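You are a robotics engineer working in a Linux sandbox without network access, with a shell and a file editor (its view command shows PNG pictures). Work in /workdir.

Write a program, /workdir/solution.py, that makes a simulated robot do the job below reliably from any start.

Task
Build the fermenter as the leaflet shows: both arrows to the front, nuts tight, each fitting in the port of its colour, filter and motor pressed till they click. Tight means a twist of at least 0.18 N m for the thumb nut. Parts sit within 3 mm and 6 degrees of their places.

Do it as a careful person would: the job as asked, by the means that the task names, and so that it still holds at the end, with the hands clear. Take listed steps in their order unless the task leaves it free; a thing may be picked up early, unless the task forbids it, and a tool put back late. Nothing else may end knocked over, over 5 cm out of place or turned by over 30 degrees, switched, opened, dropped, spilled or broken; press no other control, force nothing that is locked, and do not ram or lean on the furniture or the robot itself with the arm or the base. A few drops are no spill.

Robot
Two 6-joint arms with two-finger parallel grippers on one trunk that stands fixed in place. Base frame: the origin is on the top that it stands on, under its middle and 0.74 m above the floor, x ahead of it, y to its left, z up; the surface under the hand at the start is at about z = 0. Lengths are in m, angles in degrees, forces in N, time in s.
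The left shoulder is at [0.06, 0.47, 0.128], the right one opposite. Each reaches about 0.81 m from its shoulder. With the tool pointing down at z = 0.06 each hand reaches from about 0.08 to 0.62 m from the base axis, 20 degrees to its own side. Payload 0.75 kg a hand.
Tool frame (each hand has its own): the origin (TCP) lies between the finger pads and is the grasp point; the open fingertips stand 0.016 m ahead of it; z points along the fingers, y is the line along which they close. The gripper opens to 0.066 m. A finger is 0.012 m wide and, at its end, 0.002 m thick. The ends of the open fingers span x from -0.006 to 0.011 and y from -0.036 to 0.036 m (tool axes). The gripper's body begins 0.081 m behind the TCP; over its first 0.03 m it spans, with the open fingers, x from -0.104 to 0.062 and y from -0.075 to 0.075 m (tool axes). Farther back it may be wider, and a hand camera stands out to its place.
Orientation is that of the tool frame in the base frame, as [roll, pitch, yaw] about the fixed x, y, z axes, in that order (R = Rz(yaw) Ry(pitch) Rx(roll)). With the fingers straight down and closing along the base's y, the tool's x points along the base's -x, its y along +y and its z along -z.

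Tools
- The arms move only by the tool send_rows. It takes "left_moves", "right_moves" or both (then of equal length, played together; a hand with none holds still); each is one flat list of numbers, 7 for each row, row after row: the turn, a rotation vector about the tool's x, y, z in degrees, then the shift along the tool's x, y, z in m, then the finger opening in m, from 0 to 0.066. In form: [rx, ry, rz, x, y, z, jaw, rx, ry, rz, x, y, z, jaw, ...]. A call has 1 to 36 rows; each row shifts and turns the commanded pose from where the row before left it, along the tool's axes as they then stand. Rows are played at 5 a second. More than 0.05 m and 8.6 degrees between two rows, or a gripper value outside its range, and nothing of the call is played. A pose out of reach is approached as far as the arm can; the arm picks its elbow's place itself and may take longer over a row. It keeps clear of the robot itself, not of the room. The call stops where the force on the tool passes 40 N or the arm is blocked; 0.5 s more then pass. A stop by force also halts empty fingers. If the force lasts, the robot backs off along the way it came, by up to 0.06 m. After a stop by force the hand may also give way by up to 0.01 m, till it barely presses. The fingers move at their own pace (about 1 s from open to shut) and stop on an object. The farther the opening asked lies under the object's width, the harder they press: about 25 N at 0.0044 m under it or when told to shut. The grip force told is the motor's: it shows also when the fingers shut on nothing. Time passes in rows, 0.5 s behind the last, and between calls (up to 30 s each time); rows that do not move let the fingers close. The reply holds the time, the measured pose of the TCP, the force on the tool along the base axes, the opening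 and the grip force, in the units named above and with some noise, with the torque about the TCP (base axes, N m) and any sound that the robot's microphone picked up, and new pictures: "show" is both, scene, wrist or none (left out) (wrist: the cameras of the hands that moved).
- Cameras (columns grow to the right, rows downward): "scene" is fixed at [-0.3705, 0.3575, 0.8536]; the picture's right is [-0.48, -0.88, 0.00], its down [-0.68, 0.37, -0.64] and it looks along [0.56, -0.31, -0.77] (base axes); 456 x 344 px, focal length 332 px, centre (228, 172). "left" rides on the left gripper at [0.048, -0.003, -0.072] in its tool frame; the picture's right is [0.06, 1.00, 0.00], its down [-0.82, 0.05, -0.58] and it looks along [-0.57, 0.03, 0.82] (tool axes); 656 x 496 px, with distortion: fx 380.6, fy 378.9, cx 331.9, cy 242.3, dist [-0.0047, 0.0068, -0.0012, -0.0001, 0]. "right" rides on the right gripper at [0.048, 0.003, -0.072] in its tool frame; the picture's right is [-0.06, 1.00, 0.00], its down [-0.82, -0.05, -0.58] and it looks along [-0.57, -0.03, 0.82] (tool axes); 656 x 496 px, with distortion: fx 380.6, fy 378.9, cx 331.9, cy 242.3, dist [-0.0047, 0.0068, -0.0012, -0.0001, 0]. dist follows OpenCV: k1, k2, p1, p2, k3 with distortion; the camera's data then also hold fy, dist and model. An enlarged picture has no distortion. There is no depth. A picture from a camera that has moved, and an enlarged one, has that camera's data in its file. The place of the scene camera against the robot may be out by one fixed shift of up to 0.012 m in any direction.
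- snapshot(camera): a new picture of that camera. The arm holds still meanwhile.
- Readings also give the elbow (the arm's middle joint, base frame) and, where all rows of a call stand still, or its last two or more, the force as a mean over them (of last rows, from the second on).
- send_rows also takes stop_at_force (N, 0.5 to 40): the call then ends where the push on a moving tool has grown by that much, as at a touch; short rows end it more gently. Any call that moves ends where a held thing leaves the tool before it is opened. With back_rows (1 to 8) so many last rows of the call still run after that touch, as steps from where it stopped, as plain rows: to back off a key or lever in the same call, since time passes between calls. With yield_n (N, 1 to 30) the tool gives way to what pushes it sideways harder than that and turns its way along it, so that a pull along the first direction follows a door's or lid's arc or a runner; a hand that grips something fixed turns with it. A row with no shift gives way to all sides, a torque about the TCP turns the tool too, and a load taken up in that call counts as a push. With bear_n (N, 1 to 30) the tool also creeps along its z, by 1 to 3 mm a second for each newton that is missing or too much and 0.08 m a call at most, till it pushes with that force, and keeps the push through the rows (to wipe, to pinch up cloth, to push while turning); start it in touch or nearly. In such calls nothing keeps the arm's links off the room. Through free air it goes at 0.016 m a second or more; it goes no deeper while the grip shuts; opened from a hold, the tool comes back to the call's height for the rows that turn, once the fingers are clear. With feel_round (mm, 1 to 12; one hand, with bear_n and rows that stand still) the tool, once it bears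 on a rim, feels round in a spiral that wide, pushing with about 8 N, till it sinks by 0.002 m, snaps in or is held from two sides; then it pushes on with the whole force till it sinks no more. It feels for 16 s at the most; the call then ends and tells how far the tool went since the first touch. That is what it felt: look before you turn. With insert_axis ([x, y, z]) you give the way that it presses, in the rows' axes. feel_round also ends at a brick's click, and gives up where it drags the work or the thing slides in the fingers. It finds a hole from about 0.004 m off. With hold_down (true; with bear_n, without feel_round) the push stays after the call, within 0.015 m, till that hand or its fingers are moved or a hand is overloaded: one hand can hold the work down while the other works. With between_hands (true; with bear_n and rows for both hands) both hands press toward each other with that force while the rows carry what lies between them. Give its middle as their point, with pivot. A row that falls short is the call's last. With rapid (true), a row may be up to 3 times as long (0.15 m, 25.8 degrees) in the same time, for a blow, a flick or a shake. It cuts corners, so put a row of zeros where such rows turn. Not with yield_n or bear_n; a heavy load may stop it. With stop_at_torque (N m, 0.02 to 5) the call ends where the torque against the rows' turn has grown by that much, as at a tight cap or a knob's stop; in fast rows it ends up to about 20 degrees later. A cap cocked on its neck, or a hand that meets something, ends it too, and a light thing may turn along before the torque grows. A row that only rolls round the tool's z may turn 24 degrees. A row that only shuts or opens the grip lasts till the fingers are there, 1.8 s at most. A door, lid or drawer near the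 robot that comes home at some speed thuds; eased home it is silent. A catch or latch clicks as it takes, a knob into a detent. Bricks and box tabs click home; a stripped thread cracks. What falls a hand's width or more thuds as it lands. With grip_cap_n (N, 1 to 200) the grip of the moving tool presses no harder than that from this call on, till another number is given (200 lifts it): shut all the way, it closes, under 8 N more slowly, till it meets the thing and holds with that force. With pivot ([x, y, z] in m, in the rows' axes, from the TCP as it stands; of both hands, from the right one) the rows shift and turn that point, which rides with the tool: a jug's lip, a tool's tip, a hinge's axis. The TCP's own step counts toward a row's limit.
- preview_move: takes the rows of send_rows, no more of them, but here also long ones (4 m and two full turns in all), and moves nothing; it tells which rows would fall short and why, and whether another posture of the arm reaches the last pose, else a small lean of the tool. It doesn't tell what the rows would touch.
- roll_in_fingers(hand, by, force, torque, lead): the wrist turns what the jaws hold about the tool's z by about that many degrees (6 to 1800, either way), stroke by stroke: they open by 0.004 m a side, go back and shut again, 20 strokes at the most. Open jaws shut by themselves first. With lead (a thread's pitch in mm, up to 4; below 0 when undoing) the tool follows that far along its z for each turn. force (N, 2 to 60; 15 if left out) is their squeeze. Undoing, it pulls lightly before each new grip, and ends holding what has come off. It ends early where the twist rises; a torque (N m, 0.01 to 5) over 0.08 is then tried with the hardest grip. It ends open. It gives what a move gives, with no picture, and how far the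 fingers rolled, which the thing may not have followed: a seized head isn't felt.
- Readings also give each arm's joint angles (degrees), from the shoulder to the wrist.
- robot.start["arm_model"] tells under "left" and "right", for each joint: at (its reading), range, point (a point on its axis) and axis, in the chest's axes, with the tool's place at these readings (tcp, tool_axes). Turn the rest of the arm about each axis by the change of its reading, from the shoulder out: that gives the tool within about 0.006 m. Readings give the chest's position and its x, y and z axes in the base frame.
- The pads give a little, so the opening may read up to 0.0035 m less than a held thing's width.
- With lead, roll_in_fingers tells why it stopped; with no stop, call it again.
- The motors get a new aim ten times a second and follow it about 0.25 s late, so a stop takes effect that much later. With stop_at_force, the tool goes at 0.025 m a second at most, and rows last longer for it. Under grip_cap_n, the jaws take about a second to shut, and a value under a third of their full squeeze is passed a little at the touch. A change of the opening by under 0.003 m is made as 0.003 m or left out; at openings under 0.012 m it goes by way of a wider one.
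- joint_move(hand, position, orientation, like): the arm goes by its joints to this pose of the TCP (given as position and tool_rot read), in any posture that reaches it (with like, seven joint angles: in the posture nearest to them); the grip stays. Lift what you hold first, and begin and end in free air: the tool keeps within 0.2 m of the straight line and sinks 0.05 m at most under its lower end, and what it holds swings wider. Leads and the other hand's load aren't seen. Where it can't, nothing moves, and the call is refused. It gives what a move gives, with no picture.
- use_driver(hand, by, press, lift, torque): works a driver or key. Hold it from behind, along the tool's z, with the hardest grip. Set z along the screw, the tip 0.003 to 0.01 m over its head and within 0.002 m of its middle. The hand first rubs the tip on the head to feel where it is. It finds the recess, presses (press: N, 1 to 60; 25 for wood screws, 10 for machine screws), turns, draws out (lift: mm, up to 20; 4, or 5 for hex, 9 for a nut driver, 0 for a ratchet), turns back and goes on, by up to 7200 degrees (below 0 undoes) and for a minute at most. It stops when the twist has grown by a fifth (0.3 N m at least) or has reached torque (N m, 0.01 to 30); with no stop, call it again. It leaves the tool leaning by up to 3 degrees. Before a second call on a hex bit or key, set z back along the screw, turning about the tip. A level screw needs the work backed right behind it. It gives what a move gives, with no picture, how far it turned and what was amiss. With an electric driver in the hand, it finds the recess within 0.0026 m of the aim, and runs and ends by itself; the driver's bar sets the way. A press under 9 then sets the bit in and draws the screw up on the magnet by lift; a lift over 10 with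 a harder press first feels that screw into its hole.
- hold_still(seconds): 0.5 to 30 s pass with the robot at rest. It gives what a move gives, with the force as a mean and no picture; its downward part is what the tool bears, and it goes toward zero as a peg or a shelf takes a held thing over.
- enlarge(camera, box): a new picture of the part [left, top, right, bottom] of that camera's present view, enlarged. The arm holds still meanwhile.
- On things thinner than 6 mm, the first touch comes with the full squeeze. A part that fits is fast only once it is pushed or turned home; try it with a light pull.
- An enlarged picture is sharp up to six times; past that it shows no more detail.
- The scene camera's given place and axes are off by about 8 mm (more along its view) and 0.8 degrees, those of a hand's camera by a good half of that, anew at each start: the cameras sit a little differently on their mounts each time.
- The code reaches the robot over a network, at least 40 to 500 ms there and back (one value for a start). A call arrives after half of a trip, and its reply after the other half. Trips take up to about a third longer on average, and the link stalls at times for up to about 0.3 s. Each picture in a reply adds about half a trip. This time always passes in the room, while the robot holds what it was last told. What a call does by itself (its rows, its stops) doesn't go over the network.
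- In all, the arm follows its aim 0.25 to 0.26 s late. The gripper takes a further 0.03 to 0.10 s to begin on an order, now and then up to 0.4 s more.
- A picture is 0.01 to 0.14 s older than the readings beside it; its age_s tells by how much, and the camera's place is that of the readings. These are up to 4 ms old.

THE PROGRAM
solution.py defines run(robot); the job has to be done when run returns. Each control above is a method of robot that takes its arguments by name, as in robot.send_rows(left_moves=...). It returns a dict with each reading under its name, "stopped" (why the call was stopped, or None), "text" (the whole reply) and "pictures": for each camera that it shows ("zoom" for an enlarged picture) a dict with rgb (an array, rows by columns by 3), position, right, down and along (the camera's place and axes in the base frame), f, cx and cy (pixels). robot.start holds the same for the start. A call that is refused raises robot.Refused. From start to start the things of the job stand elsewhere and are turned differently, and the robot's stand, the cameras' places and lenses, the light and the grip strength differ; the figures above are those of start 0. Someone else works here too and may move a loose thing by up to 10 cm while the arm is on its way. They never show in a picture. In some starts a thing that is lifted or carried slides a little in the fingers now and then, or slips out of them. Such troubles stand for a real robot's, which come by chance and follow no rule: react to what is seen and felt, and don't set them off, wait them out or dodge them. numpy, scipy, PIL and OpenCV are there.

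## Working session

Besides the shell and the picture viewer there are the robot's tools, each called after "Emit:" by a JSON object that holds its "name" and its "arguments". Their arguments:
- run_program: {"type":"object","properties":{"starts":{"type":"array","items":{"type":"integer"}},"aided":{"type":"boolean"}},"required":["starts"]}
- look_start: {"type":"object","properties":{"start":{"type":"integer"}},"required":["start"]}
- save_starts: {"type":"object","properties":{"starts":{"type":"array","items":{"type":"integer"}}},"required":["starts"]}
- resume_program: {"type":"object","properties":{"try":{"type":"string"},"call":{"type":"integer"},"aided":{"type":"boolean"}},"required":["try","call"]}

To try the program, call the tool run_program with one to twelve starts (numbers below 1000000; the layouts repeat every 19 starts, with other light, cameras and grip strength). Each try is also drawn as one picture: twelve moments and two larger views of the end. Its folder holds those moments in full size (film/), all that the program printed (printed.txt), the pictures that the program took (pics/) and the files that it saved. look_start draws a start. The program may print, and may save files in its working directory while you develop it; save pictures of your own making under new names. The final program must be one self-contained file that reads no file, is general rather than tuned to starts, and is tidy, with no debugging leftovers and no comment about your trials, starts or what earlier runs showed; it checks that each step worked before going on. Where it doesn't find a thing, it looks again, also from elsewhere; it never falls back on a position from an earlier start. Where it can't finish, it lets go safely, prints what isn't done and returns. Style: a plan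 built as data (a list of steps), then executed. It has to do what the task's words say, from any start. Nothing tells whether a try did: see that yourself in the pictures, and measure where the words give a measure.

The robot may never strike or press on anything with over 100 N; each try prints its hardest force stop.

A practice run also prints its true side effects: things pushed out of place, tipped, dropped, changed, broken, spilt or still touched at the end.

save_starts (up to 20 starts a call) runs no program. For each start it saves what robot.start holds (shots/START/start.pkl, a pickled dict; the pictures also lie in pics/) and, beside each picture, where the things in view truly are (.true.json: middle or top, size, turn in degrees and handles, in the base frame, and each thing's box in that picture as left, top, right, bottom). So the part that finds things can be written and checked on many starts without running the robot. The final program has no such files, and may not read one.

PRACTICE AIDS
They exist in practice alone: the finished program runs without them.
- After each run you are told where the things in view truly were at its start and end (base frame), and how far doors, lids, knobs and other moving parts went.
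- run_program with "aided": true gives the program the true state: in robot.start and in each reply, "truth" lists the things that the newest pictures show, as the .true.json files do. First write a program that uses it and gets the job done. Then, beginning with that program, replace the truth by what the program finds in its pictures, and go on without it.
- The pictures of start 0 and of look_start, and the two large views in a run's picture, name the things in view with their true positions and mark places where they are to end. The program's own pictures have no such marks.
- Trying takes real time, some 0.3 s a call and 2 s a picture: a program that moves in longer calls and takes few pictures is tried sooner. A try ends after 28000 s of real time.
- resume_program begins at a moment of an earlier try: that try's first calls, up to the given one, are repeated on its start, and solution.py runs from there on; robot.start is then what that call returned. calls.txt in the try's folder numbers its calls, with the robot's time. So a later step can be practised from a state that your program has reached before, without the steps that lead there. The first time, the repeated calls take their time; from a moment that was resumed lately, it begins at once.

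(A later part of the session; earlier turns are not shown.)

```bash
cd /workdir && cat src/50_arm.py src/60_bench.py
```

```text
# ------------------------------------------------------------------- an arm


class Trouble(Exception):
    """A step did not go as it should."""


def eased(count):
    """Shares of a way, for so many rows, that start and end gently."""
    return (1 - np.cos(np.pi * np.arange(1, count + 1) / count)) / 2


def between(A, B, shares):
    """Poses on the straight way from A to B."""
    turn = rotvec(inv(A) @ B)
    return np.array([pose(A[:3, :3] @ rot(s * turn), A[:3, 3] + s * (B - A)[:3, 3]) for s in shares])


def steps_between(poses):
    """The turns (degrees) and shifts that lead from each pose to the next."""
    steps = inv(poses[:-1]) @ poses[1:]
    return np.c_[np.degrees(Rotation.from_matrix(steps[:, :3, :3]).as_rotvec()), steps[:, :3, 3]]


class Arm:
    """Brings one tool to true poses in spite of its joints' sag and friction."""

    SAG = np.array([0, -0.7, -0.5, 0, 0, 0])  # how far a joint's command lies from where it comes to
    STIFFNESS = np.radians([43, 265, 227, 78, 37, 10])  # N m a degree

    def __init__(self, robot, side):
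        self.robot, self.side, self.jaw, self.heard = robot, side, OPEN, ""
        self.balks = []  # postures in which the robot would not go on
        self.part, self.held = None, None  # the part in the fingers, and its pose in the tool frame
        self.shoulder = np.add(robot.start["chest position"], robot.start["arm_model"][side]["point"][1])
        self.read(robot.start)
        self.first_view = View(robot.start["pictures"][side])
        self.model = ArmModel(self.shoulder, inv(forward(self.shoulder, self.q)) @ self.first_view.told)
        self.sag, self.aim = self.SAG, self.q + self.SAG

    def read(self, reply):
        R = Rotation.from_euler("xyz", reply[self.side + "_tool_rot"], degrees=True).as_matrix()
        self.q = backward(self.shoulder, pose(R, reply[self.side + "_position"]))
        self.width = reply[self.side + "_width"]
        self.torque = np.array(reply[self.side + "_torque"])
        self.heard += str(reply.get("heard") or "")
        return reply

    def tool(self):
        return self.model.tool(self.q)

    def friction(self):
        """How far beyond its sag each joint's command must lie before it moves."""
        reach = norm((apply(self.tool(), -0.12 * Z) - self.shoulder)[:2])
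        return np.array([0.25 * reach, 1.75 * max(reach - 0.09, 0.05), 0.3, 0.05, 0.06, 0])

    def miss(self, T, point):
        """The way from a point of the tool frame to where the pose T has it."""
        return apply(T, point) - apply(self.tool(), point)

    def send(self, rows, **options):
        rows = np.c_[rows, np.full(len(rows), self.jaw)]
        reply = self.read(self.robot.send_rows(**{self.side + "_moves": rows.ravel().tolist()}, **options))
        if reply["stopped"]:
            self.aim = self.q
        if self.part and self.width < 0.6 * self.part.radius:
            part, self.part = self.part, None
            part.lost, part.T = True, shift(*self.tool()[:2, 3], -1)
            raise Trouble(f"the {part.name} slipped from the fingers")
        if "out of reach" in reply["text"]:
            self.aim = self.q + self.sag
            self.balks.append(self.q)
            raise Trouble(f"the {self.side} arm cannot reach where it should")
        return reply

    def grip(self, jaw, **options):
        self.jaw = min(jaw, OPEN)
        return self.send(np.zeros((1, 6)), **options)

    def roll(self, angle, **options):
        """Turns the tool about its own axis."""
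        count = int(np.ceil(abs(angle) / 23 + 1e-6))
        self.aim = self.aim + (0, 0, 0, 0, 0, angle)
        return self.send(np.outer([1] * count + [0], (0, 0, angle / count, 0, 0, 0)), **options)

    def play(self, aims):
        """Commands the joints to one aim after the other."""
        rows, self.aim = steps_between(forward(self.shoulder, np.vstack([self.aim, aims]))), aims[-1]
        for part in np.array_split(rows, int(np.ceil(len(rows) / 36))):
            reply = self.send(part)
            if reply["stopped"]:
                break
        return reply

    def follow(self, postures, free=True):
        """Leads the joints through postures; in free air it also learns their present sag."""
        before, lead, aims, anchor, friction = self.q, self.aim - self.q, [], self.q, self.friction()
        for posture in postures:
            moving = np.abs(posture - anchor) > 0.05
            lead = np.where(moving, self.sag + friction * np.sign(posture - anchor), lead)
            anchor = np.where(moving, posture, anchor)
            aims.append(anchor + lead)
        stopped = self.play(aims)["stopped"]
        if stopped:
            raise Trouble(f"the {self.side} arm was stopped: {stopped}")
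        if free:
            lag, way, friction = self.aim - self.q, np.sign(lead - self.sag), self.friction()
            dragged = ((self.q - before) * way > 0.06) & (np.abs(self.q - before) < 8)
            self.sag = np.where(dragged, lag - way * friction, np.clip(self.sag, lag - friction, lag + friction))

    def line(self, T, pace=0.012, free=True):
        """Goes straight to a pose, at a mean of pace metres a row."""
        step = twist(inv(self.tool()) @ T)
        count = int(np.ceil(max(norm(step[3:]) / pace, np.degrees(norm(step[:3])) / 4, 1)))
        self.follow(self.model.joints(between(self.tool(), T, [*eased(count), 1])), free)

    def move(self, way, pace=0.004, free=True):
        self.line(shift(*way) @ self.tool(), pace, free)

    def settle(self, T, point, within=0.0006):
        """Corrects until a point of the tool frame is where the pose T has it, unless something is in the way."""
        if np.degrees(norm(rotvec(inv(T) @ self.tool()))) > 0.8:
            self.line(T)
        sag = self.sag
        for _ in range(8):
            miss = self.miss(T, point)
            miss[2] *= abs(miss[2]) > 0.002
            if norm(miss) < within:
                return
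            self.move(miss)
            if np.abs(self.sag - sag).max() > 1.4:
                self.sag = sag
                self.relax()
                break
        if norm(self.miss(T, point)) > 0.004:
            raise Trouble(f"the {self.side} arm does not get where it should")

    def relax(self):
        self.play([self.q + self.sag] * 2)

    def press(self, force, point):
        """Bears down with so many newtons at a point of the tool frame that rests on something."""
        wrench = np.r_[np.cross(apply(self.tool(), point), -force * Z), -force * Z]
        torques = joint_twists(self.shoulder, self.q).T @ wrench
        aim = self.q + self.sag + torques / self.STIFFNESS + 0.7 * self.friction() * np.tanh(torques)
        return self.play(self.aim + np.outer([*eased(4), 1], aim - self.aim))


# ------------------------------------------------- the bench: seeing and moving


def raised(shoulder, q):
    """Postures that hold the hand higher than the posture q does."""
    T, outward = forward(shoulder, q), rz(q[0])[:, 0]
    poses = [shift(*(up * Z + out * outward)) @ T
             for up in (0.03, 0.07, 0.13, 0.22) for out in (0, -0.05, -0.13, 0.05)]
    lifted = [q - (0, angle, 0, 0, 0, 0) for angle in (5, 12, 20, 35, 50)]
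    return [p for p in [*backward(shoulder, np.array(poses)), *lifted] if np.all((p > JOINT_LOW) & (p < JOINT_HIGH))]


def open_path(lengths, clear):
    """The shortest path from node 0 to node 1 whose every leg is clear, if one is found."""
    for _ in range(300):
        total, onward = shortest_path(lengths, indices=1, return_predecessors=True)
        if np.isinf(total[0]):
            break
        path = [0]
        while path[-1] != 1:
            path.append(onward[path[-1]])
        blocked = next((leg for leg in zip(path, path[1:]) if not clear(*leg)), None)
        if not blocked:
            return path
        lengths[blocked] = lengths[blocked[::-1]] = np.inf
    return None


class Bench:
    """Both arms, and what they know of the things on the table."""

    def __init__(self, robot):
        self.robot, self.things, self.last_seen = robot, inventory(), {}
        self.stock = [self.things[name] for name in SLOTS]  # the fittings that are still in the holder
        self.built = [self.things["stand"]]
        self.arms = [Arm(robot, side) for side in ("left", "right")]
        self.calibration = Calibration([arm.model for arm in self.arms])
        foot = turned((0, 0.025, 0.105), (0, 0.09, 0.075), (0, 0.16, 0.055))
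        self.fixtures = [Thing("trunk", None, turned((0, 0.1, 0.052), (0, 1, 0.03)), T=pose())]
        self.fixtures += [Thing("foot", None, foot, T=shift(*arm.shoulder[:2])) for arm in self.arms]

    def partner(self, arm):
        return self.arms[1 - self.arms.index(arm)]

    def restock(self, parts):
        self.stock, self.things["holder"].shape = parts, holder_shape([part.name for part in parts])

    def slot(self, part):
        return self.things["holder"].T @ shift(*SLOTS[part.name], HOLDER_TOP)

    def room(self, points, ignore):
        """How far points are from everything but the things to ignore."""
        return np.min([thing.bulk.distance(apply(inv(thing.T), points))
                       for thing in [*self.things.values(), *self.fixtures]
                       if thing.T is not None and not thing.lost and thing not in ignore], 0)

    # Seeing

    def look(self, arm, around=None, span=0.09):
        """A hand's picture; given a point, enlarged to what lies within span of it."""
        if around is None:
            view = View(self.robot.snapshot(camera=arm.side)["pictures"][arm.side])
        else:
            point, lens = apply(inv(arm.model.camera(arm.q)[0]), around), arm.first_view
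            half = np.clip(span * lens.K[0, 0] / point[2] / lens.size[1], 0.1, 0.5) * lens.size
            middle = np.clip(lens.project(point), half, lens.size - half)
            box = np.r_[middle - half, middle + half].astype(int).tolist()
            view = View(self.robot.enlarge(camera=arm.side, box=box)["pictures"]["zoom"])
        view.arm, view.width = arm, arm.width
        view.q = backward(arm.shoulder, view.told @ inv(arm.model.nominal_mount))
        return self.placed(view)

    def placed(self, view):
        """Brings a view's place and blind spots in line with what is now known of its arm."""
        view.place = view.arm.model.camera(view.q)[0]
        view.blind = finger_mask(view, view.arm.model.mount(), view.width)
        return view

    def screen(self, view, wanted):
        """Tells a view of all that may hide a wanted thing."""
        other, seen = self.partner(view.arm), [wanted] + self.stock * (wanted.name == "holder")
        solids = [(thing.bulk, thing.T) for thing in self.things.values() if thing not in seen and thing.T is not None]
        solids += [(arm.part.bulk, arm.tool() @ arm.held) for arm in self.arms if arm.part and arm.part not in seen]
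        solids.append((hand_solid(other.width), other.tool()))
        view.screens = [(solid, inv(T) @ view.place) for solid, T in solids]

    def learn_fingers(self, arm, views):
        """Finds where a hand's camera sits against its fingers."""
        guess, doubt, fits = inv(arm.model.nominal_mount), spread(0.35, 0.004), []
        for view in views:
            view.blind[:], view.screens, shape = False, [], finger_shape(view.width)
            for depth in (-0.012, -0.006, 0, 0.006, 0.012):
                rough = match(view, shape, [shift(z=depth) @ guess], doubt, 60, 2)
                fits.append(refine(view, shape, guess, doubt, rough.T, (8, 6, 4, 3, 2, 1.4, 1, 1)))
        best = max(fits, key=lambda fit: fit.merit)
        if not best.good(0.6):
            raise Trouble(f"the {arm.side} fingers are not to be made out")
        self.calibration.add_fingers(arm.model, best)

    def fit(self, view, thing, guesses, aside, yaw=1.0, up=0.0007, lean=0.3, reach=None):
        """Fits a thing that is at one of the guessed poses, give or take so many metres and degrees."""
        self.screen(view, thing)
        middle = shift(*np.mean(guesses, 0)[:3] @ (0, 0, thing.top / 2, 1))
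        doubt = self.calibration.doubt(view.arm.model, view.q)
        doubt += carry(middle, spread(np.array([lean, lean, yaw]), np.array([aside, aside, up])))
        far = 2.5 * np.sqrt(np.linalg.eigvalsh(carry(inv(middle), doubt)[3:, 3:])[-1])
        reach = reach or np.clip(far * view.K[0, 0] / norm((middle - view.place)[:3, 3]), 6, 60)
        return match(view, thing.shape, inv(view.place) @ np.array(guesses), carry(inv(view.place), doubt), reach)

    def note(self, view, thing, fit, landmark=False):
        """Takes a fit as a thing's place; a landmark also corrects the arms, and so all that they have seen."""
        thing.lost, self.last_seen[thing] = False, (view.arm.model, view.q, fit.T)
        if landmark:
            thing.mark = self.calibration.add_sighting(view.arm.model, view.q, thing.mark, fit)
        for other in self.last_seen if landmark else [thing]:
            model, q, T = self.last_seen[other]
            self.set_down(other, model.camera(q)[0] @ T)

    def set_down(self, thing, T):
        """Gives a thing a new place, and takes along what is joined to it."""
        before, thing.T = thing.T, thing.levelled(T)
        for part in set(self.built) - {thing} if thing in self.built else ():
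            part.T = thing.T @ inv(before) @ part.T
        for part in self.stock if thing.name == "holder" else ():
            part.lost, part.T = False, self.slot(part)

    def check(self, view, thing, aside):
        """Measures a thing anew that should be within so many metres of its place."""
        fit = self.fit(view, thing, [thing.T], aside, 400 * aside)
        if not fit.good(0.7):
            wider = self.fit(view, thing, [pose(rz(yaw) @ thing.T[:3, :3], thing.T[:3, 3]) for yaw in range(-9, 10, 3)],
                             0.01, 3)
            fit = wider if wider.good(0.6) and wider.merit > 1.5 * fit.merit else fit
        if fit.refuted():
            thing.lost = True
            raise Trouble(f"the {thing.name} is not where it was")
        if fit.good(0.5, len(thing.shape.edges) / 6):
            self.note(view, thing, fit)

    # Moving

    def carried(self, width, part, held):
        """The balls of a hand, with those of a part that has the pose held in it."""
        if part is None:
            return hand_balls(width)
        balls = part.bulk.balls()
        return np.vstack([hand_balls(width), np.c_[apply(held, balls[:, :3]), balls[:, 3]]])

    def clearance(self, arm, postures, carried, ignore=(), partner_at=()):
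        """The least gap to anything, and to the other arm in some postures, for each posture."""
        centres, radii = arm_balls(arm.shoulder, postures + np.degrees(arm.model.errors[:6]), carried)
        centres = apply(arm.model.base(), centres)
        gaps = centres[..., 2].copy()
        for thing in [*self.things.values(), *self.fixtures]:
            if thing.T is not None and thing not in ignore:
                first = 10 if thing in self.fixtures[1:] else 0
                distance = thing.bulk.distance(apply(inv(thing.T), centres[:, first:]))
                gaps[:, first:] = np.minimum(gaps[:, first:], distance)
        for q in partner_at:
            others, sizes = arm_balls(self.partner(arm).shoulder, q[None], ROUGH_HAND)
            gaps = np.minimum(gaps, (norm(centres[:, :, None] - others[0], axis=-1) - sizes - 0.02).min(-1))
        return (gaps - radii).min(1)

    def strain(self, arm, poses, carried, ignore=(), partner_at=(), least=0.001):
        """How ill each tool pose suits an arm: infinite where it can't be taken."""
        q = arm.model.joints(poses)
        slack = np.minimum(q - JOINT_LOW, JOINT_HIGH - q).min(1)
        able = slack > 0
        for *point, distance in OFF_SHOULDER:
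            able &= norm((poses @ (*point, 1))[:, :2] - arm.shoulder[:2], axis=1) > distance
        cost = np.full(len(q), np.inf)
        if able.any():
            q, gap = q[able], self.clearance(arm, q[able], carried, ignore, partner_at)
            cost[able] = np.where(gap < least, np.inf, 0.006 / np.clip(gap, 0.001, 0.02))
            cost[able] += 6 / np.clip(slack[able] + 3, 3, 20) + (q[:, 3] / 50) ** 2 + (q[:, 5] / 150) ** 2
            cost[able] += sum(20 * (norm(q - balk, axis=1) < 25) for balk in arm.balks)
        return cost

    def route(self, arm, goal):
        """Corner postures of a clear way to the posture goal."""
        carried, other = self.carried(max(arm.width, arm.jaw), arm.part, arm.held), [self.partner(arm).q]
        nodes = np.array([arm.q, goal, *raised(arm.shoulder, arm.q), *raised(arm.shoulder, goal)])
        lengths = norm((nodes[:, None] - nodes) * (1, 1.2, 0.8, 0.5, 0.5, 0.3), axis=-1)
        end_gaps = self.clearance(arm, nodes[:2], carried, (), other) - 0.0015
        end_points = forward(arm.shoulder, nodes[:2])[:, :3, 3]

        @cache
        def clear(a, b, margin, ramp):
            way = np.linspace(nodes[a], nodes[b], 2 + int(lengths[a, b] / 1.5))
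            gone = norm(forward(arm.shoulder, way)[:, None, :3, 3] - end_points, axis=-1)
            needed = np.minimum(margin, (end_gaps + ramp * gone).min(1))
            return np.all(self.clearance(arm, way, carried, (), other) >= needed)

        for rule in ((0.025, 0.3), (0.015, 0.1), (0.005, 0.0)):
            path = open_path(lengths + 15, lambda a, b: clear(a, b, *rule))
            if path:
                return nodes[path[1:]]
        raise Trouble(f"the {arm.side} arm has no clear way")

    def travel(self, arm, T):
        """Brings the tool to a pose by a way that keeps clear of everything."""
        start, postures = arm.q, []
        for corner in self.route(arm, arm.model.joints(T)):
            steps = steps_between(forward(arm.shoulder, np.linspace(start, corner, 11)))
            count = 10 * max(norm(steps[:, :3], axis=1).max() / 4.8, norm(steps[:, 3:], axis=1).max() / 0.025)
            postures += list(start + np.outer(eased(int(np.ceil(count))), corner - start))
            start = corner
        arm.aim, arm.sag = arm.aim - arm.sag + arm.SAG, arm.SAG
        arm.follow(postures + [start])

    def lookout(self, arm, inward, reach=0.19):
        """A pose high over the table, turned so many degrees toward the other arm."""
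        turn = rz(-inward * np.sign(arm.shoulder[1]))
        return pose(turn @ ry(190), arm.shoulder + turn @ (reach, 0, 0.19))

    def park(self, arm):
        home = self.lookout(arm, 0) @ pose(ry(-10))
        if norm(arm.tool()[:3, 3] - home[:3, 3]) > 0.06:
            self.travel(arm, home)

    def viewpoint(self, arm, point, distance, avoid=()):
        """A tool pose from which the camera sees a point, from another side than the poses in avoid."""
        aim = arm.model.mount() @ pose(rx(8)) @ shift(z=distance)
        poses = np.array([pose(rz(spin) @ ry(180 - tilt), point) @ shift(*-aim[:3, 3])
                          for spin in range(0, 360, 15) for tilt in (-20, -10, 0, 10, 20, 30)])
        cost = self.strain(arm, poses, hand_balls(OPEN), least=0.02) + 4 * (1 + poses[:, 2, 2])
        for other in avoid:
            cost += 0.1 / (0.01 + norm(poses[:, :3, 0] - other[:3, 0], axis=1) ** 2 / 4)
        if np.isinf(cost.min()):
            raise Trouble(f"the {arm.side} hand has no place to look from")
        return poses[np.argmin(cost)]

    def watchpoint(self, arm, point, along, partner_at):
        """A tool pose from which the camera sees a point from the side, best along a given line."""
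        aims = [apply(arm.model.mount() @ pose(rx(-10)), distance * Z) for distance in (0.25, 0.31, 0.38)]
        poses = np.array([pose(rz(spin) @ ry(180 - tilt), point) @ shift(*-aim)
                          for spin in range(0, 360, 10) for tilt in (5, 15, 25) for aim in aims])
        sight = unit((poses @ arm.model.mount())[:, :3, 3] - point)
        cost = self.strain(arm, poses, hand_balls(OPEN), (), partner_at, 0.03) + 4 * (1 - (sight @ along) ** 2)
        cost += 2 * norm(poses[:, :3, 3] - point, axis=1) + norm(poses - arm.tool(), axis=(1, 2)) / 2
        return poses[np.argmin(cost)] if np.isfinite(cost.min()) else None
```

```bash
cd /workdir && cat src/63_seed.py src/65_find.py src/80_plan.py
```

```text
# ------------------------------------------------------------ finding things

CELL = 0.002
TABLE = np.stack(np.meshgrid(np.arange(-0.14, 0.6, CELL), np.arange(-0.7, 0.7, CELL), 0), -1)[:, :, 0]


def plan_view(view, z):
    """A picture's colours on a grid over the table at height z, and which cells it shows."""
    points = apply(inv(view.place), TABLE + z * Z)
    pixels = view.project(points)
    shown = view.shows(pixels) & (points[..., 2] > 0.02) & (points[..., 2] < 0.75)
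    return cv2.remap(view.lab, pixels.astype(np.float32), None, cv2.INTER_LINEAR), shown


def peaks(score, z, least, count):
    cells = np.argwhere((score >= cv2.dilate(score, np.ones((13, 13)))) & (score > least))
    return [TABLE[i, j] + z * Z for i, j in sorted(cells, key=lambda cell: -score[tuple(cell)])[:count]]


def rings(view, z, radii):
    """The likeliest middles of level circles of these radii at height z."""
    lab, shown = plan_view(view, z)
    light = cv2.GaussianBlur(lab[..., 0], (0, 0), 0.7)
    slope = (cv2.Sobel(light, -1, 1, 0) + 1j * cv2.Sobel(light, -1, 0, 1)) / 8
    edges = slope ** 2 / (np.abs(slope) ** 2 + 1.5 ** 2) * cv2.erode(shown.astype(np.uint8), np.ones((5, 5)))
    line = CELL * np.arange(-35, 36)
    out = line + 1j * line[:, None]
    band = sum(np.exp(-0.5 * ((np.abs(out) - radius) / 0.0025) ** 2) for radius in radii)
    ring = band * np.exp(2j * np.angle(out)) / band.sum()
    return peaks(cv2.filter2D(edges.real, -1, ring.real) + cv2.filter2D(edges.imag, -1, ring.imag), z, 0.15, 3)


def corners(view, z):
    """Poses at the ends of long level edges: x runs along the edge, y points to its brighter side."""
    lines = cv2.createLineSegmentDetector().detect((2.55 * view.lab[..., 0]).astype(np.uint8))[0]
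    for ends in np.reshape([] if lines is None else lines, (-1, 2, 2)):
        a, b = view.ground(ends, z)
        if norm(ends[0] - ends[1]) > 50 and view.shows(ends.mean(0)) and 0.06 < norm(b - a) < 0.5:
            yield pose(rz(heading(b - a)), a), pose(rz(heading(b - a)), b)


def spun(rest, tag, point, yaws):
    """A resting pose at each yaw, with its point tag always over the given point."""
    return np.array([pose(rz(yaw), point * (1, 1, 0)) @ shift(*-apply(rest, tag)[:2]) @ rest for yaw in yaws])


def by_colour(view, rest, tags):
    """Groups of poses that bring most of a resting thing's tags (colour: point) onto patches of their colours."""
    z = np.mean(apply(rest, list(tags.values()))[:, 2])
    yaws = range(0, 360, 6) if apply(rest, [*tags.values(), Z])[:, :2].any() else [0]
    lab, shown = plan_view(view, z)
    tint, patches = lab - np.median(view.lab[~view.blind][::50], axis=0), []
    for colour in tags:
        key = np.float32(KEYS[colour])
        along = tint @ key
        purity = np.maximum(along - norm((tint - along[..., None] * key)[..., 1:], axis=-1), 0) * shown
        patches.append(cv2.GaussianBlur(purity, (0, 0), 4) - cv2.blur(purity, (41, 41)))
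    for tag, patch in zip(tags.values(), patches):
        for point in filter(view.sees, peaks(patch, z, 2, 8)):
            poses = spun(rest, tag, point, yaws)
            cells = [((poses @ (*other, 1))[:, 1::-1] - TABLE[0, 0, 1::-1]).T / CELL for other in tags.values()]
            agreeing = sum(map_coordinates(other, at, order=0) > 2 for other, at in zip(patches, cells))
            if agreeing.max() > len(tags) / 2:
                yield poses[agreeing == agreeing.max()]



class Finder(Bench):
    """Finds the things on the table, and calibrates the arms on them."""

    SWEEPS = [(0.19, (15, 45, 75, 100)), (0.31, (85, 60, 35, 10)), (0.15, (-25, 20, 65, 110))]  # reach and turns

    def sweep(self, arm, reach, turns):
        self.park(self.partner(arm))
        for inward in turns:
            self.travel(arm, self.lookout(arm, inward, reach))
            yield self.look(arm)

    def guesses(self, view, thing):
        """Groups of poses that a thing may have, going by one feature of a picture each."""
        name = thing.name
        if name == "leaflet":
            return [[end @ shift(x, 0.1, -0.007) for ends in corners(view, 0.007) for end, x in zip(ends, (0.21, -0.21))]]
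        if name == "stand":
            return [spun(pose(), RIM * Z, point, range(0, 180, 6)) for point in rings(view, RIM, (0.06, 0.049))]
        if name == "shaft":
            return [[shift(*point[:2])] for point in rings(view, 0.004, (0.047, 0.040))]
        if name == "holder":
            tags = {COLOURS[part.name]: (*SLOTS[part.name], HOLDER_TOP + 0.02) for part in self.stock}
            return by_colour(view, pose(), tags) if tags else []
        if name == "plate":
            tags = {colour: (*at, PLATE_TOP) for colour, at in PORTS.items() if colour != "dark"}
            return by_colour(view, shift(z=RIM * (thing in self.built)), tags)
        levels = [0] if thing.T is None else [0, STAND_BASE, HOLDER_TOP, RIM + PLATE_TOP]
        tag = 0.85 * thing.hold * Z
        groups = [poses for level in levels for rest in thing.attitudes
                  for poses in by_colour(view, shift(z=level) @ rest, {COLOURS[name]: tag})
                  if not level or self.room(np.r_[apply(poses[0], tag)[:2], level - 0.002], [thing]) < 0.005]
        return groups + [[self.slot(thing)]] if name in SLOTS else groups

    def spot(self, view, thing):
        """Searches a whole picture for a thing."""
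        self.screen(self.placed(view), thing)
        joined = self.built if thing in self.built else [thing]
        fits = [self.fit(view, thing, poses, 0.006, 6, reach=6) for poses in self.guesses(view, thing) if len(poses)]
        fits = [fit for fit in fits if self.room(apply(view.place @ fit.T, 0.005 * Z), joined) > 0.002]
        best = max(fits, key=lambda fit: fit.merit, default=Fit(pose()))
        if thing.name == "stand" and best.good():
            both_ways = [self.fit(view, thing, [view.place @ best.T @ pose(rz(yaw))], 0.001, reach=1) for yaw in (0, 180)]
            best = max(both_ways, key=lambda fit: fit.merit)
        return best

    def locate(self, views, thing, landmark=False):
        """Notes a thing from the view that shows it best; tells whether any does."""
        view, fit = max(((view, self.spot(view, thing)) for view in views), key=lambda pair: pair[1].merit)
        found = fit.good(0.6, 110 if landmark or thing.name == "leaflet" else 45)
        if found:
            self.note(view, thing, fit, landmark)
        return found

    def sight_landmark(self, arm, thing):
        """Looks at a thing from two sides, which tells the arm's errors."""
        self.park(self.partner(arm))
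        used, sightings = [], 0
        while sightings < 2 and len(used) < 4:
            used.append(self.viewpoint(arm, apply(thing.T, 0.7 * thing.top * Z), 0.2 + 0.5 * thing.top, used))
            self.travel(arm, used[-1])
            sightings += self.locate([self.look(arm)], thing, landmark=True)
        if not sightings:
            thing.lost = True
            raise Trouble(f"the {thing.name} is not where it seemed to be")

    def survey(self):
        """Finds every thing, and what is wrong with the arms' readings."""
        landmarks = [self.things[name] for name in ("plate", "holder", "stand")]
        others = [thing for thing in self.things.values() if thing not in landmarks + self.stock]
        for reach, turns in self.SWEEPS:
            views = []
            for arm in self.arms:
                views += self.sweep(arm, reach, turns)
                self.learn_fingers(arm, views[-3::2])
                for thing in landmarks:
                    self.locate(views[-len(turns):], thing, landmark=True)
            for thing in others:
                if thing.T is None:
                    self.locate(views, thing)
            missing = [thing.name for thing in landmarks + others if thing.T is None]
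            if not missing:
                break
        if set(missing) - {"leaflet"}:
            raise Trouble("not found: " + ", ".join(missing))
        (left, right), (plate, holder, stand) = self.arms, landmarks
        for arm, thing in ((right, stand), (right, holder), (left, plate), (left, stand)):
            self.sight_landmark(arm, thing)

    def search_views(self, thing):
        """Pictures of where a thing last was, then of the whole table."""
        near = thing.T[:3, 3] * (1, 1, 0)
        arms = sorted(self.arms, key=lambda arm: norm(arm.shoulder - near))
        turn = -np.sign(arms[0].shoulder[1]) * heading(near - arms[0].shoulder)
        yield from self.sweep(arms[0], np.clip(norm((near - arms[0].shoulder)[:2]) - 0.06, 0.15, 0.36), [turn])
        for reach, turns in self.SWEEPS:
            for arm in arms:
                yield from self.sweep(arm, reach, turns)

    def find(self, thing):
        if not any(self.locate([view], thing) for view in self.search_views(thing)):
            raise Trouble(f"the {thing.name} is nowhere to be seen")

# ------------------------------------------------------------------ the plan

SEATS = {
    "shaft": Seat("stand", shift(z=VESSEL_FLOOR), (RIM - VESSEL_FLOOR,)),
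    "plate": Seat("stand", shift(z=RIM), (VESSEL_FLOOR + SHAFT_TOP - RIM, STUD_TOP - RIM), keyed=True, watched=True),
    **{nut: Seat("plate", shift(x, 0, PLATE_TOP), (STUD_TOP - RIM - PLATE_TOP,), proud=0.006)
       for nut, x in zip(NUTS, (-STUD_OUT, STUD_OUT))},
    **{name: Seat("plate", shift(*PORTS[COLOURS[name]], PLATE_TOP), (length,), watched=True)
       for name, (length, _) in RODS.items()},
    "filter": Seat("plate", shift(*PORTS["green"], PLATE_TOP + CAP_TOP), (0.010,), proud=0.002, watched=True),
    "motor": Seat("plate", shift(z=BOSS_TOP - 0.010), (0.048, 0.010), proud=0.002, watched=True),
}

PLAN = [
    ("survey", None),
    ("place", "shaft"),
    ("place", "plate"),
    ("place", "first nut"),
    ("tighten", "first nut"),
    ("place", "second nut"),
    ("tighten", "second nut"),
    ("place", "red"),
    ("place", "blue"),
    ("place", "yellow"),
    ("place", "green"),
    ("place", "condenser"),
    ("place", "filter"),
    ("click", "filter"),
    ("place", "motor"),
    ("click", "motor"),
    ("stand_back", None),
]


def perform(builder, skill, name):
    """Tries one step of the plan until it has worked, a few times at most."""
    for attempt in range(5):
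        try:
            if attempt:
                builder.recover()
            getattr(builder, skill)(*((builder.things[name], SEATS[name]) if name else ()))
            return True
        except (Trouble, builder.robot.Refused) as trouble:
            print(f"{skill} {name or ''}: {trouble}")
    return False


def run(robot):
    builder = Builder(robot)
    for index, step in enumerate(PLAN):
        if not perform(builder, *step):
            perform(builder, "stand_back", None)
            print("Not done:", ", ".join(f"{skill} {name}" for skill, name in PLAN[index:] if name))
            return
    print("The fermenter is built.")
```

```bash
cd /workdir && cat src/70_job.py
```

```text
# ---------------------------------------------------------------- the skills

FINGERTIP = np.array([0.004, 0, 0.016])
BACKED_OFF = shift(0.015, 0, -0.075)  # from a grip to where the camera sees the part well
SLIDE = spread(np.array([0.5, 3, 0.5]), np.array([0.003, 0.0007, 0.003]))  # of a part between the pads
REGRIP = 8  # what one more move of a part costs, in the measure of an arm's strain
TIGHT = 0.24  # N m as read at the wrist: 0.18, with room for the friction and the noise in that reading
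WELL_TIGHT = 0.36  # what is aimed at, if the fingers hold that long


class Seat(NamedTuple):
    """Where a part belongs on its host, or where it can rest on the bare table."""

    host: str
    T: np.ndarray  # the part's pose in the host's frame
    mouths: tuple = ()  # the heights over that pose at which the part enters something
    proud: float = 0.0  # how far it stands out until it is screwed or pressed home
    keyed: bool = False  # whether its turn about its axis matters
    watched: bool = False  # whether the other hand looks on from the side

    def over(self):
        """The height from which a part is let down into the seat."""
        return max(self.mouths, default=0.01) + 0.02


class Builder(Finder):
    """The steps of the build."""

    def seat_pose(self, seat, height=0.0):
        return shift(z=height) @ (self.things[seat.host].T if seat.host else pose()) @ seat.T

    # Choosing a way

    def grip_costs(self, arm, part, T, rise, play):
        """The strain of each grip on a part at T, with so much play between the open fingers."""
        grips, hand = part.grips().reshape(-1, 4, 4), hand_balls(2 * part.radius + play)
        own = hand[:, :3] @ np.swapaxes(grips[:, :3, :3], 1, 2) + grips[:, None, :3, 3]
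        cost = np.where((part.bulk.distance(own) - hand[:, 3]).min(1) > 0.001, 20 * (T @ grips)[:, 2, 1] ** 2, np.inf)
        for poses in (T @ grips, shift(z=rise) @ T @ grips):
            able = np.isfinite(cost)
            if able.any():
                cost[able] += self.strain(arm, poses[able], hand, [part])
        return cost.reshape(len(TILTS), len(SPINS))

    def rests(self, part):
        """Seats in which a part can be left for a while: its slot in the holder, and free places on the table."""
        seats, keyed = [], part.name == "plate"
        if part.name in SLOTS:
            seats.append(Seat("holder", shift(*SLOTS[part.name], HOLDER_TOP), (max(-part.tip, 0.009),)))
        attitudes = [pose(rz(yaw)) @ rest for rest in part.attitudes if not 0.2 < abs(rest[2, 2]) < 1
                     for yaw in range(0, 360, 45 if keyed or rest[2, 2] < 1 else 360)]
        spots = np.mgrid[0.04:0.33:0.02, -0.5:0.51:0.02, 0:1].reshape(3, -1).T
        room = np.minimum(self.room(spots + 0.01 * Z, [part]), 0.13)
        for arm in self.arms:
            spot = spots[np.argmax(room - 0.3 * np.abs(norm(spots - arm.shoulder, axis=1) - 0.35))]
            seats += [Seat("", shift(*spot) @ attitude, keyed=keyed) for attitude in attitudes]
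        return seats

    def best_way(self, part, seat):
        """The arm, grip and stop of a part's first move; it is laid down and taken anew where one grip won't do."""
        for stops in ([seat], [*self.rests(part), seat]):
            take = [self.grip_costs(arm, part, part.T, 0.04 - part.tip * part.T[2, 2], 0.016) for arm in self.arms]
            costs = np.array([take] + [[self.grip_costs(arm, part, self.seat_pose(stop, stop.proud), stop.over(),
                                                        0.008 if stop is seat else 0.016) for arm in self.arms]
                                       for stop in stops])
            costs[-1] = 1.5 * costs[-1] + (TILTS[:, None] / 15) ** 2
            shared = costs if seat.keyed else costs.min(-1, keepdims=True)
            moves = (shared[:, None] + shared).min((2, 3, 4)) + REGRIP
            total = moves[0, 1:] + shortest_path(moves, indices=len(stops))[1:]
            if total.min() < 3 * REGRIP:
                break
        if np.isinf(total.min()):
            raise Trouble(f"no grip suits the {part.name}")
        side, tilt, spin = np.unravel_index(np.argmin(costs[0] + shared[1 + np.argmin(total)]), costs[0].shape)
        self.total = total.min()
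        return self.arms[side], part.grips()[tilt, spin], stops[np.argmin(total)]

    # Taking

    def sight(self, arm, part):
        """Measures a loose part from close by."""
        view = self.look(arm)
        self.check(view, self.things["holder"] if part in self.stock else part, 0.005)
        if part in self.stock:
            fit = self.fit(view, part, [part.T], 0.001)
            if fit.good():
                self.note(view, part, fit)

    def pick(self, arm, part, take):
        self.park(self.partner(arm))
        arm.jaw = OPEN
        self.travel(arm, part.T @ take @ BACKED_OFF)
        self.sight(arm, part)
        short = shift(z=part.hold - part.top - 0.016)
        arm.line(part.T @ take @ short)
        self.sight(arm, part)
        arm.jaw = 2 * part.radius + 0.016
        arm.settle(part.T @ take @ short, PAD, 0.0015)
        arm.line(part.T @ take, 0.006)
        arm.settle(part.T @ take, PAD)
        arm.grip(0, grip_cap_n=200)
        if abs(arm.width + 0.001 - 2 * part.radius) > 0.004:
            raise Trouble(f"the fingers missed the {part.name}")
        rise = 0.04 - part.tip * part.T[2, 2]
        arm.part, arm.held, part.T = part, inv(arm.tool()) @ part.T, None
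        self.restock([other for other in self.stock if other is not part])
        arm.move(rise * Z, 0.008)

    # Putting

    def post_watcher(self, arm, seat, poses):
        """Sends the other hand to where it sees the seat, clear of the given poses of this one."""
        other, postures = self.partner(arm), [arm.q, *arm.model.joints(np.array(poses))]
        T = self.watchpoint(other, self.seat_pose(seat, 0.04)[:3, 3], poses[0][:3, 1], postures)
        if T is not None:
            other.jaw = OPEN
            self.travel(other, T)

    def side_view(self, arm, seat, height):
        """The other hand's picture of a seat and of so much above it, placed by the host in it."""
        host, middle = self.things[seat.host], self.seat_pose(seat, (height - seat.T[2, 3]) / 2)[:3, 3]
        view = self.look(self.partner(arm), middle, 0.085)
        fit = self.fit(view, host, [host.T], 0.0015, 0.3, 0.0015, 0.1)
        if fit.good(0.4, 60):
            view.place = host.T @ inv(fit.T)
        elif fit.refuted():
            self.check(view, host, 0.002)
        return view

    def fit_in_hand(self, view, arm):
        """Finds how the part sits between the pads, where it may have slid, swung or turned."""
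        pads, held = inv(view.place) @ arm.tool() @ shift(*PAD), shift(*-PAD) @ arm.held
        reach = min(0.008 * view.K[0, 0] / norm(pads[:3, 3]), 40)
        doubt = carry(pads, SLIDE) + carry(pads @ held, spread(3 * Z, 0))
        yaws = range(-18, 19, 6) if arm.part.name == "plate" else [0]
        self.screen(view, arm.part)
        fit = match(view, arm.part.shape, [pads @ held], doubt, reach)
        if not fit.good(0.75):
            swung = [pads @ pose(ry(angle)) @ held @ pose(rz(yaw)) for angle in range(-15, 16, 3) for yaw in yaws]
            other = match(view, arm.part.shape, swung, doubt, reach)
            fit = other if other.merit > 1.3 * fit.merit else fit
        if fit.good() or fit.good(0.75, 10):
            arm.held = shift(*PAD) @ inv(pads) @ fit.T
        return fit

    def measure(self, arm, seat):
        """Finds the host under the hand, and the part in it."""
        view, held = self.look(arm), arm.held
        if seat.host:
            self.check(view, self.things[seat.host], 0.001)
        if seat.watched:
            self.fit_in_hand(self.side_view(arm, seat, seat.over() + 0.02), arm)
        if arm.held is held:
            self.fit_in_hand(view, arm)

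    def lower(self, arm, goal, mouths, proud):
        """Lowers the part through each mouth till it rests; tells whether it got there."""
        T, tip = goal @ inv(arm.held), apply(arm.held, arm.part.tip * Z)

        def height():
            return -arm.miss(T, tip)[2]

        def sinks_under(limit, aim):
            for _ in range(2):
                if height() > limit:
                    arm.move(arm.miss(T, tip) + aim * Z, 0.003, free=False)
            return height() <= limit

        for mouth in mouths:
            arm.line(shift(z=min(mouth + 0.012, height())) @ T, 0.006)
            arm.settle(shift(z=mouth + 0.005) @ T, tip, 0.0005)
            if not sinks_under(max(mouth - 0.005, (mouth + proud) / 2), mouth - 0.008):
                return False
            if norm(arm.miss(T, tip)[:2]) > 0.0035:
                return False
        if height() > proud + 0.012:
            arm.line(shift(z=proud + 0.002) @ T, 0.008, free=False)
        sinks_under(proud + 0.0015, proud - 0.002)
        for force in (5, 8, 10, 12, 14):
            arm.press(force, tip)
            if height() < proud + 0.0025:
                return True
        return False

    def insert(self, arm, seat):
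        poses = [self.seat_pose(seat, height) @ inv(arm.held) for height in (seat.over(), 0)]
        self.park(self.partner(arm))
        self.travel(arm, poses[0])
        if seat.watched:
            self.post_watcher(arm, seat, poses)
        for k in range(10):
            self.measure(arm, seat)
            spiral = shift(*rz(137 * k) @ X * 0.0005 * np.sqrt(k))
            if self.lower(arm, spiral @ self.seat_pose(seat), seat.mouths, seat.proud) or not seat.host:
                return
            arm.line(self.seat_pose(seat, seat.over()) @ inv(arm.held), 0.008)
        raise Trouble(f"the {arm.part.name} does not go into its seat")

    def release(self, arm):
        part = arm.part
        arm.relax()
        arm.part, part.T = None, part.levelled(arm.tool() @ arm.held)
        arm.grip(2 * part.radius + 0.009)
        arm.move((part.top - part.hold + 0.035) * Z, 0.008)
        arm.grip(OPEN)

    def put(self, arm, seats):
        """Leaves the part in that one of some seats, and turned that way, which suits the arm best."""
        choices, hand = [], hand_balls(2 * arm.part.radius + 0.008)
        for seat in seats:
            helds = np.array([arm.held @ pose(rz(spin)) for spin in ([0] if seat.keyed else SPINS)])
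            cost = sum(self.strain(arm, self.seat_pose(seat, height) @ inv(helds), hand, [arm.part], least=-0.002)
                       for height in (seat.proud, seat.over()))
            cost += 20 * (self.seat_pose(seat) @ inv(helds))[:, 2, 1] ** 2
            choices.append((cost.min(), seat, helds[np.argmin(cost)]))
        cost, seat, arm.held = min(choices, key=lambda choice: choice[0])
        if np.isinf(cost):
            raise Trouble(f"the {arm.side} arm cannot put the {arm.part.name} down")
        arm.heard = ""
        self.insert(arm, seat)
        self.release(arm)

    def confirm(self, arm, part, seat, height):
        """Sees that a part stands in its seat, and no more than so high over it."""
        view = self.side_view(arm, seat, part.top) if seat.watched else self.look(arm)
        if not seat.watched:
            self.check(view, self.things[seat.host], 0.001)
        part.T = self.seat_pose(seat, height)
        fit = self.fit(view, part, [part.T], 0.001, 1, 0.003, 1)
        if fit.refuted():
            part.lost = True
            raise Trouble(f"the {part.name} is not in its seat")
        if fit.good(0.7) and (view.place @ fit.T - part.T)[2, 3] > 0.003:
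            part.T = part.levelled(view.place @ fit.T)
            raise Trouble(f"the {part.name} stands too high")

    def place(self, part, seat):
        """Brings a loose part into its seat."""
        for _ in range(5):
            arm, take, stop = self.best_way(part, seat)
            self.pick(arm, part, take)
            self.put(arm, [stop])
            if stop is seat:
                part.clicked = "snap" in arm.heard
                self.confirm(arm, part, seat, seat.proud)
                return self.built.append(part)
        raise Trouble(f"the {part.name} gets no nearer to its seat")

    # Making fast

    def upright_poses(self, arm, point, on_tool):
        """Poses with the fingers straight down and on_tool at a point, for each roll of the wrist."""
        T = pose(rz(heading(point - arm.shoulder)) @ ry(180), point)
        return np.array([T @ pose(rz(roll)) @ shift(*-on_tool) for roll in range(-150, 151, 10)])

    def best_stroke(self, nut, point):
        """The arm, first pose and angle of the longest clear turn of the wrist about a nut."""
        strokes = []
        for arm in self.arms:
            poses = self.upright_poses(arm, point, PAD)
            cost = np.r_[self.strain(arm, poses, hand_balls(0.038), [nut], least=0.003), np.inf]
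            for first in np.flatnonzero(np.isfinite(cost)):
                count = np.argmin(np.isfinite(cost[first:]))
                strokes.append((count - 4 * cost[first:first + count].mean(), arm, poses[first], 10 * (count - 1)))
        if not strokes:
            raise Trouble(f"no hand gets at the {nut.name}")
        return max(strokes, key=lambda stroke: stroke[0])[1:]

    def wring(self, arm):
        """Turns on in small steps till the nut is well tight or the fingers slip; gives the greatest twist."""
        start, twists, greatest = arm.tool()[:3, 3], [0, 0], 0
        while len(twists) < 20 and np.mean(twists[-2:]) < WELL_TIGHT:
            arm.roll(3)
            twists.append(-arm.torque @ forward(arm.shoulder, arm.q)[:3, 2])
            greatest = max(greatest, np.mean(twists[-2:]))
            if norm(arm.tool()[:3, 3] - start) > 0.0025 or greatest > max(TIGHT, twists[-1] + 0.09):
                break
        return greatest

    def tighten(self, nut, seat):
        """Runs a nut down with a light grip, then tightens it with a hard one."""
        arm, T, angle = self.best_stroke(nut, self.seat_pose(seat, nut.hold - 0.001)[:3, 3])
        self.park(self.partner(arm))
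        arm.jaw = OPEN
        self.travel(arm, shift(z=0.035) @ T @ pose(rz(angle / 2)))
        self.check(self.look(arm), self.things[seat.host], 0.001)
        T = shift(*(self.seat_pose(seat)[:3, 3] - apply(T, PAD))[:2]) @ T
        arm.roll(-angle / 2)
        arm.jaw, snug, tight, twists = 0.038, False, False, [0]
        for _ in range(10 + int(2500 / angle)):
            grip = T @ shift(-0.0015, 0, 0.001) if snug else T
            arm.line(grip, 0.006)
            arm.settle(grip, PAD, 0.001)
            arm.grip(0, grip_cap_n=200 if snug else 15)
            if arm.width < 1.7 * nut.radius:
                break
            if snug:
                twists.append(self.wring(arm))
                snug = twists[-1] > 0.1 or max(twists) > 0.18
                tight = twists[-1] > WELL_TIGHT or sum(twist > TIGHT for twist in twists) > 2
            else:
                snug = arm.roll(angle, stop_at_torque=0.09)["stopped"] or norm(arm.miss(T, PAD)) > 0.006
            arm.relax()
            arm.grip(0.038, grip_cap_n=200)
            if tight:
                break
            arm.settle(shift(*arm.miss(T, PAD)) @ arm.tool(), PAD, 0.0025)
            arm.roll(arm.model.joints(T)[5] - arm.q[5])
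        arm.move(0.04 * Z, 0.008)
        arm.grip(OPEN)
        if not tight:
            raise Trouble(f"the {nut.name} does not get tight")
        self.confirm(arm, nut, seat, 0)

    def click(self, part, seat):
        """Presses on a part's top with the fingertips, harder and harder, till it clicks."""
        if part.clicked:
            return
        face, width = (FILTER_TOP, 0.014) if part.name == "filter" else (MOTOR_TOP, 0.021)
        point, choices = self.seat_pose(seat, seat.proud + face)[:3, 3], []
        for arm in self.arms:
            poses = self.upright_poses(arm, point, FINGERTIP)
            cost = sum(self.strain(arm, shift(z=z) @ poses, hand_balls(width), [part]) for z in (-0.003, 0.03))
            choices.append((cost.min(), arm, poses[np.argmin(cost)]))
        _, arm, T = min(choices, key=lambda choice: choice[0])
        self.park(self.partner(arm))
        arm.jaw, arm.heard = width, ""
        self.travel(arm, shift(z=0.03) @ T)
        self.post_watcher(arm, seat, [T])
        arm.settle(shift(z=0.016) @ T, FINGERTIP)
        arm.line(T, 0.005, free=False)
        for force in range(6, 39, 4):
            if arm.press(force, FINGERTIP)["stopped"] or "snap" in arm.heard:
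                break
        arm.press(0, FINGERTIP)
        arm.move(0.045 * Z, 0.008)
        part.clicked = "snap" in arm.heard
        if not part.clicked:
            raise Trouble(f"the {part.name} did not click")
        self.confirm(arm, part, seat, 0)

    def free_hands(self):
        """Lays down what the hands hold, and lifts them clear."""
        for arm in self.arms:
            if arm.part:
                self.put(arm, self.rests(arm.part))
            elif arm.tool()[2, 3] < 0.25:
                arm.grip(arm.width + 0.012, grip_cap_n=200)
                arm.move(0.05 * Z, 0.008)

    def recover(self):
        self.free_hands()
        for thing in self.things.values():
            if thing.lost and thing.T is not None:
                self.find(thing)

    def stand_back(self):
        self.free_hands()
        for arm in self.arms:
            self.park(arm)
```

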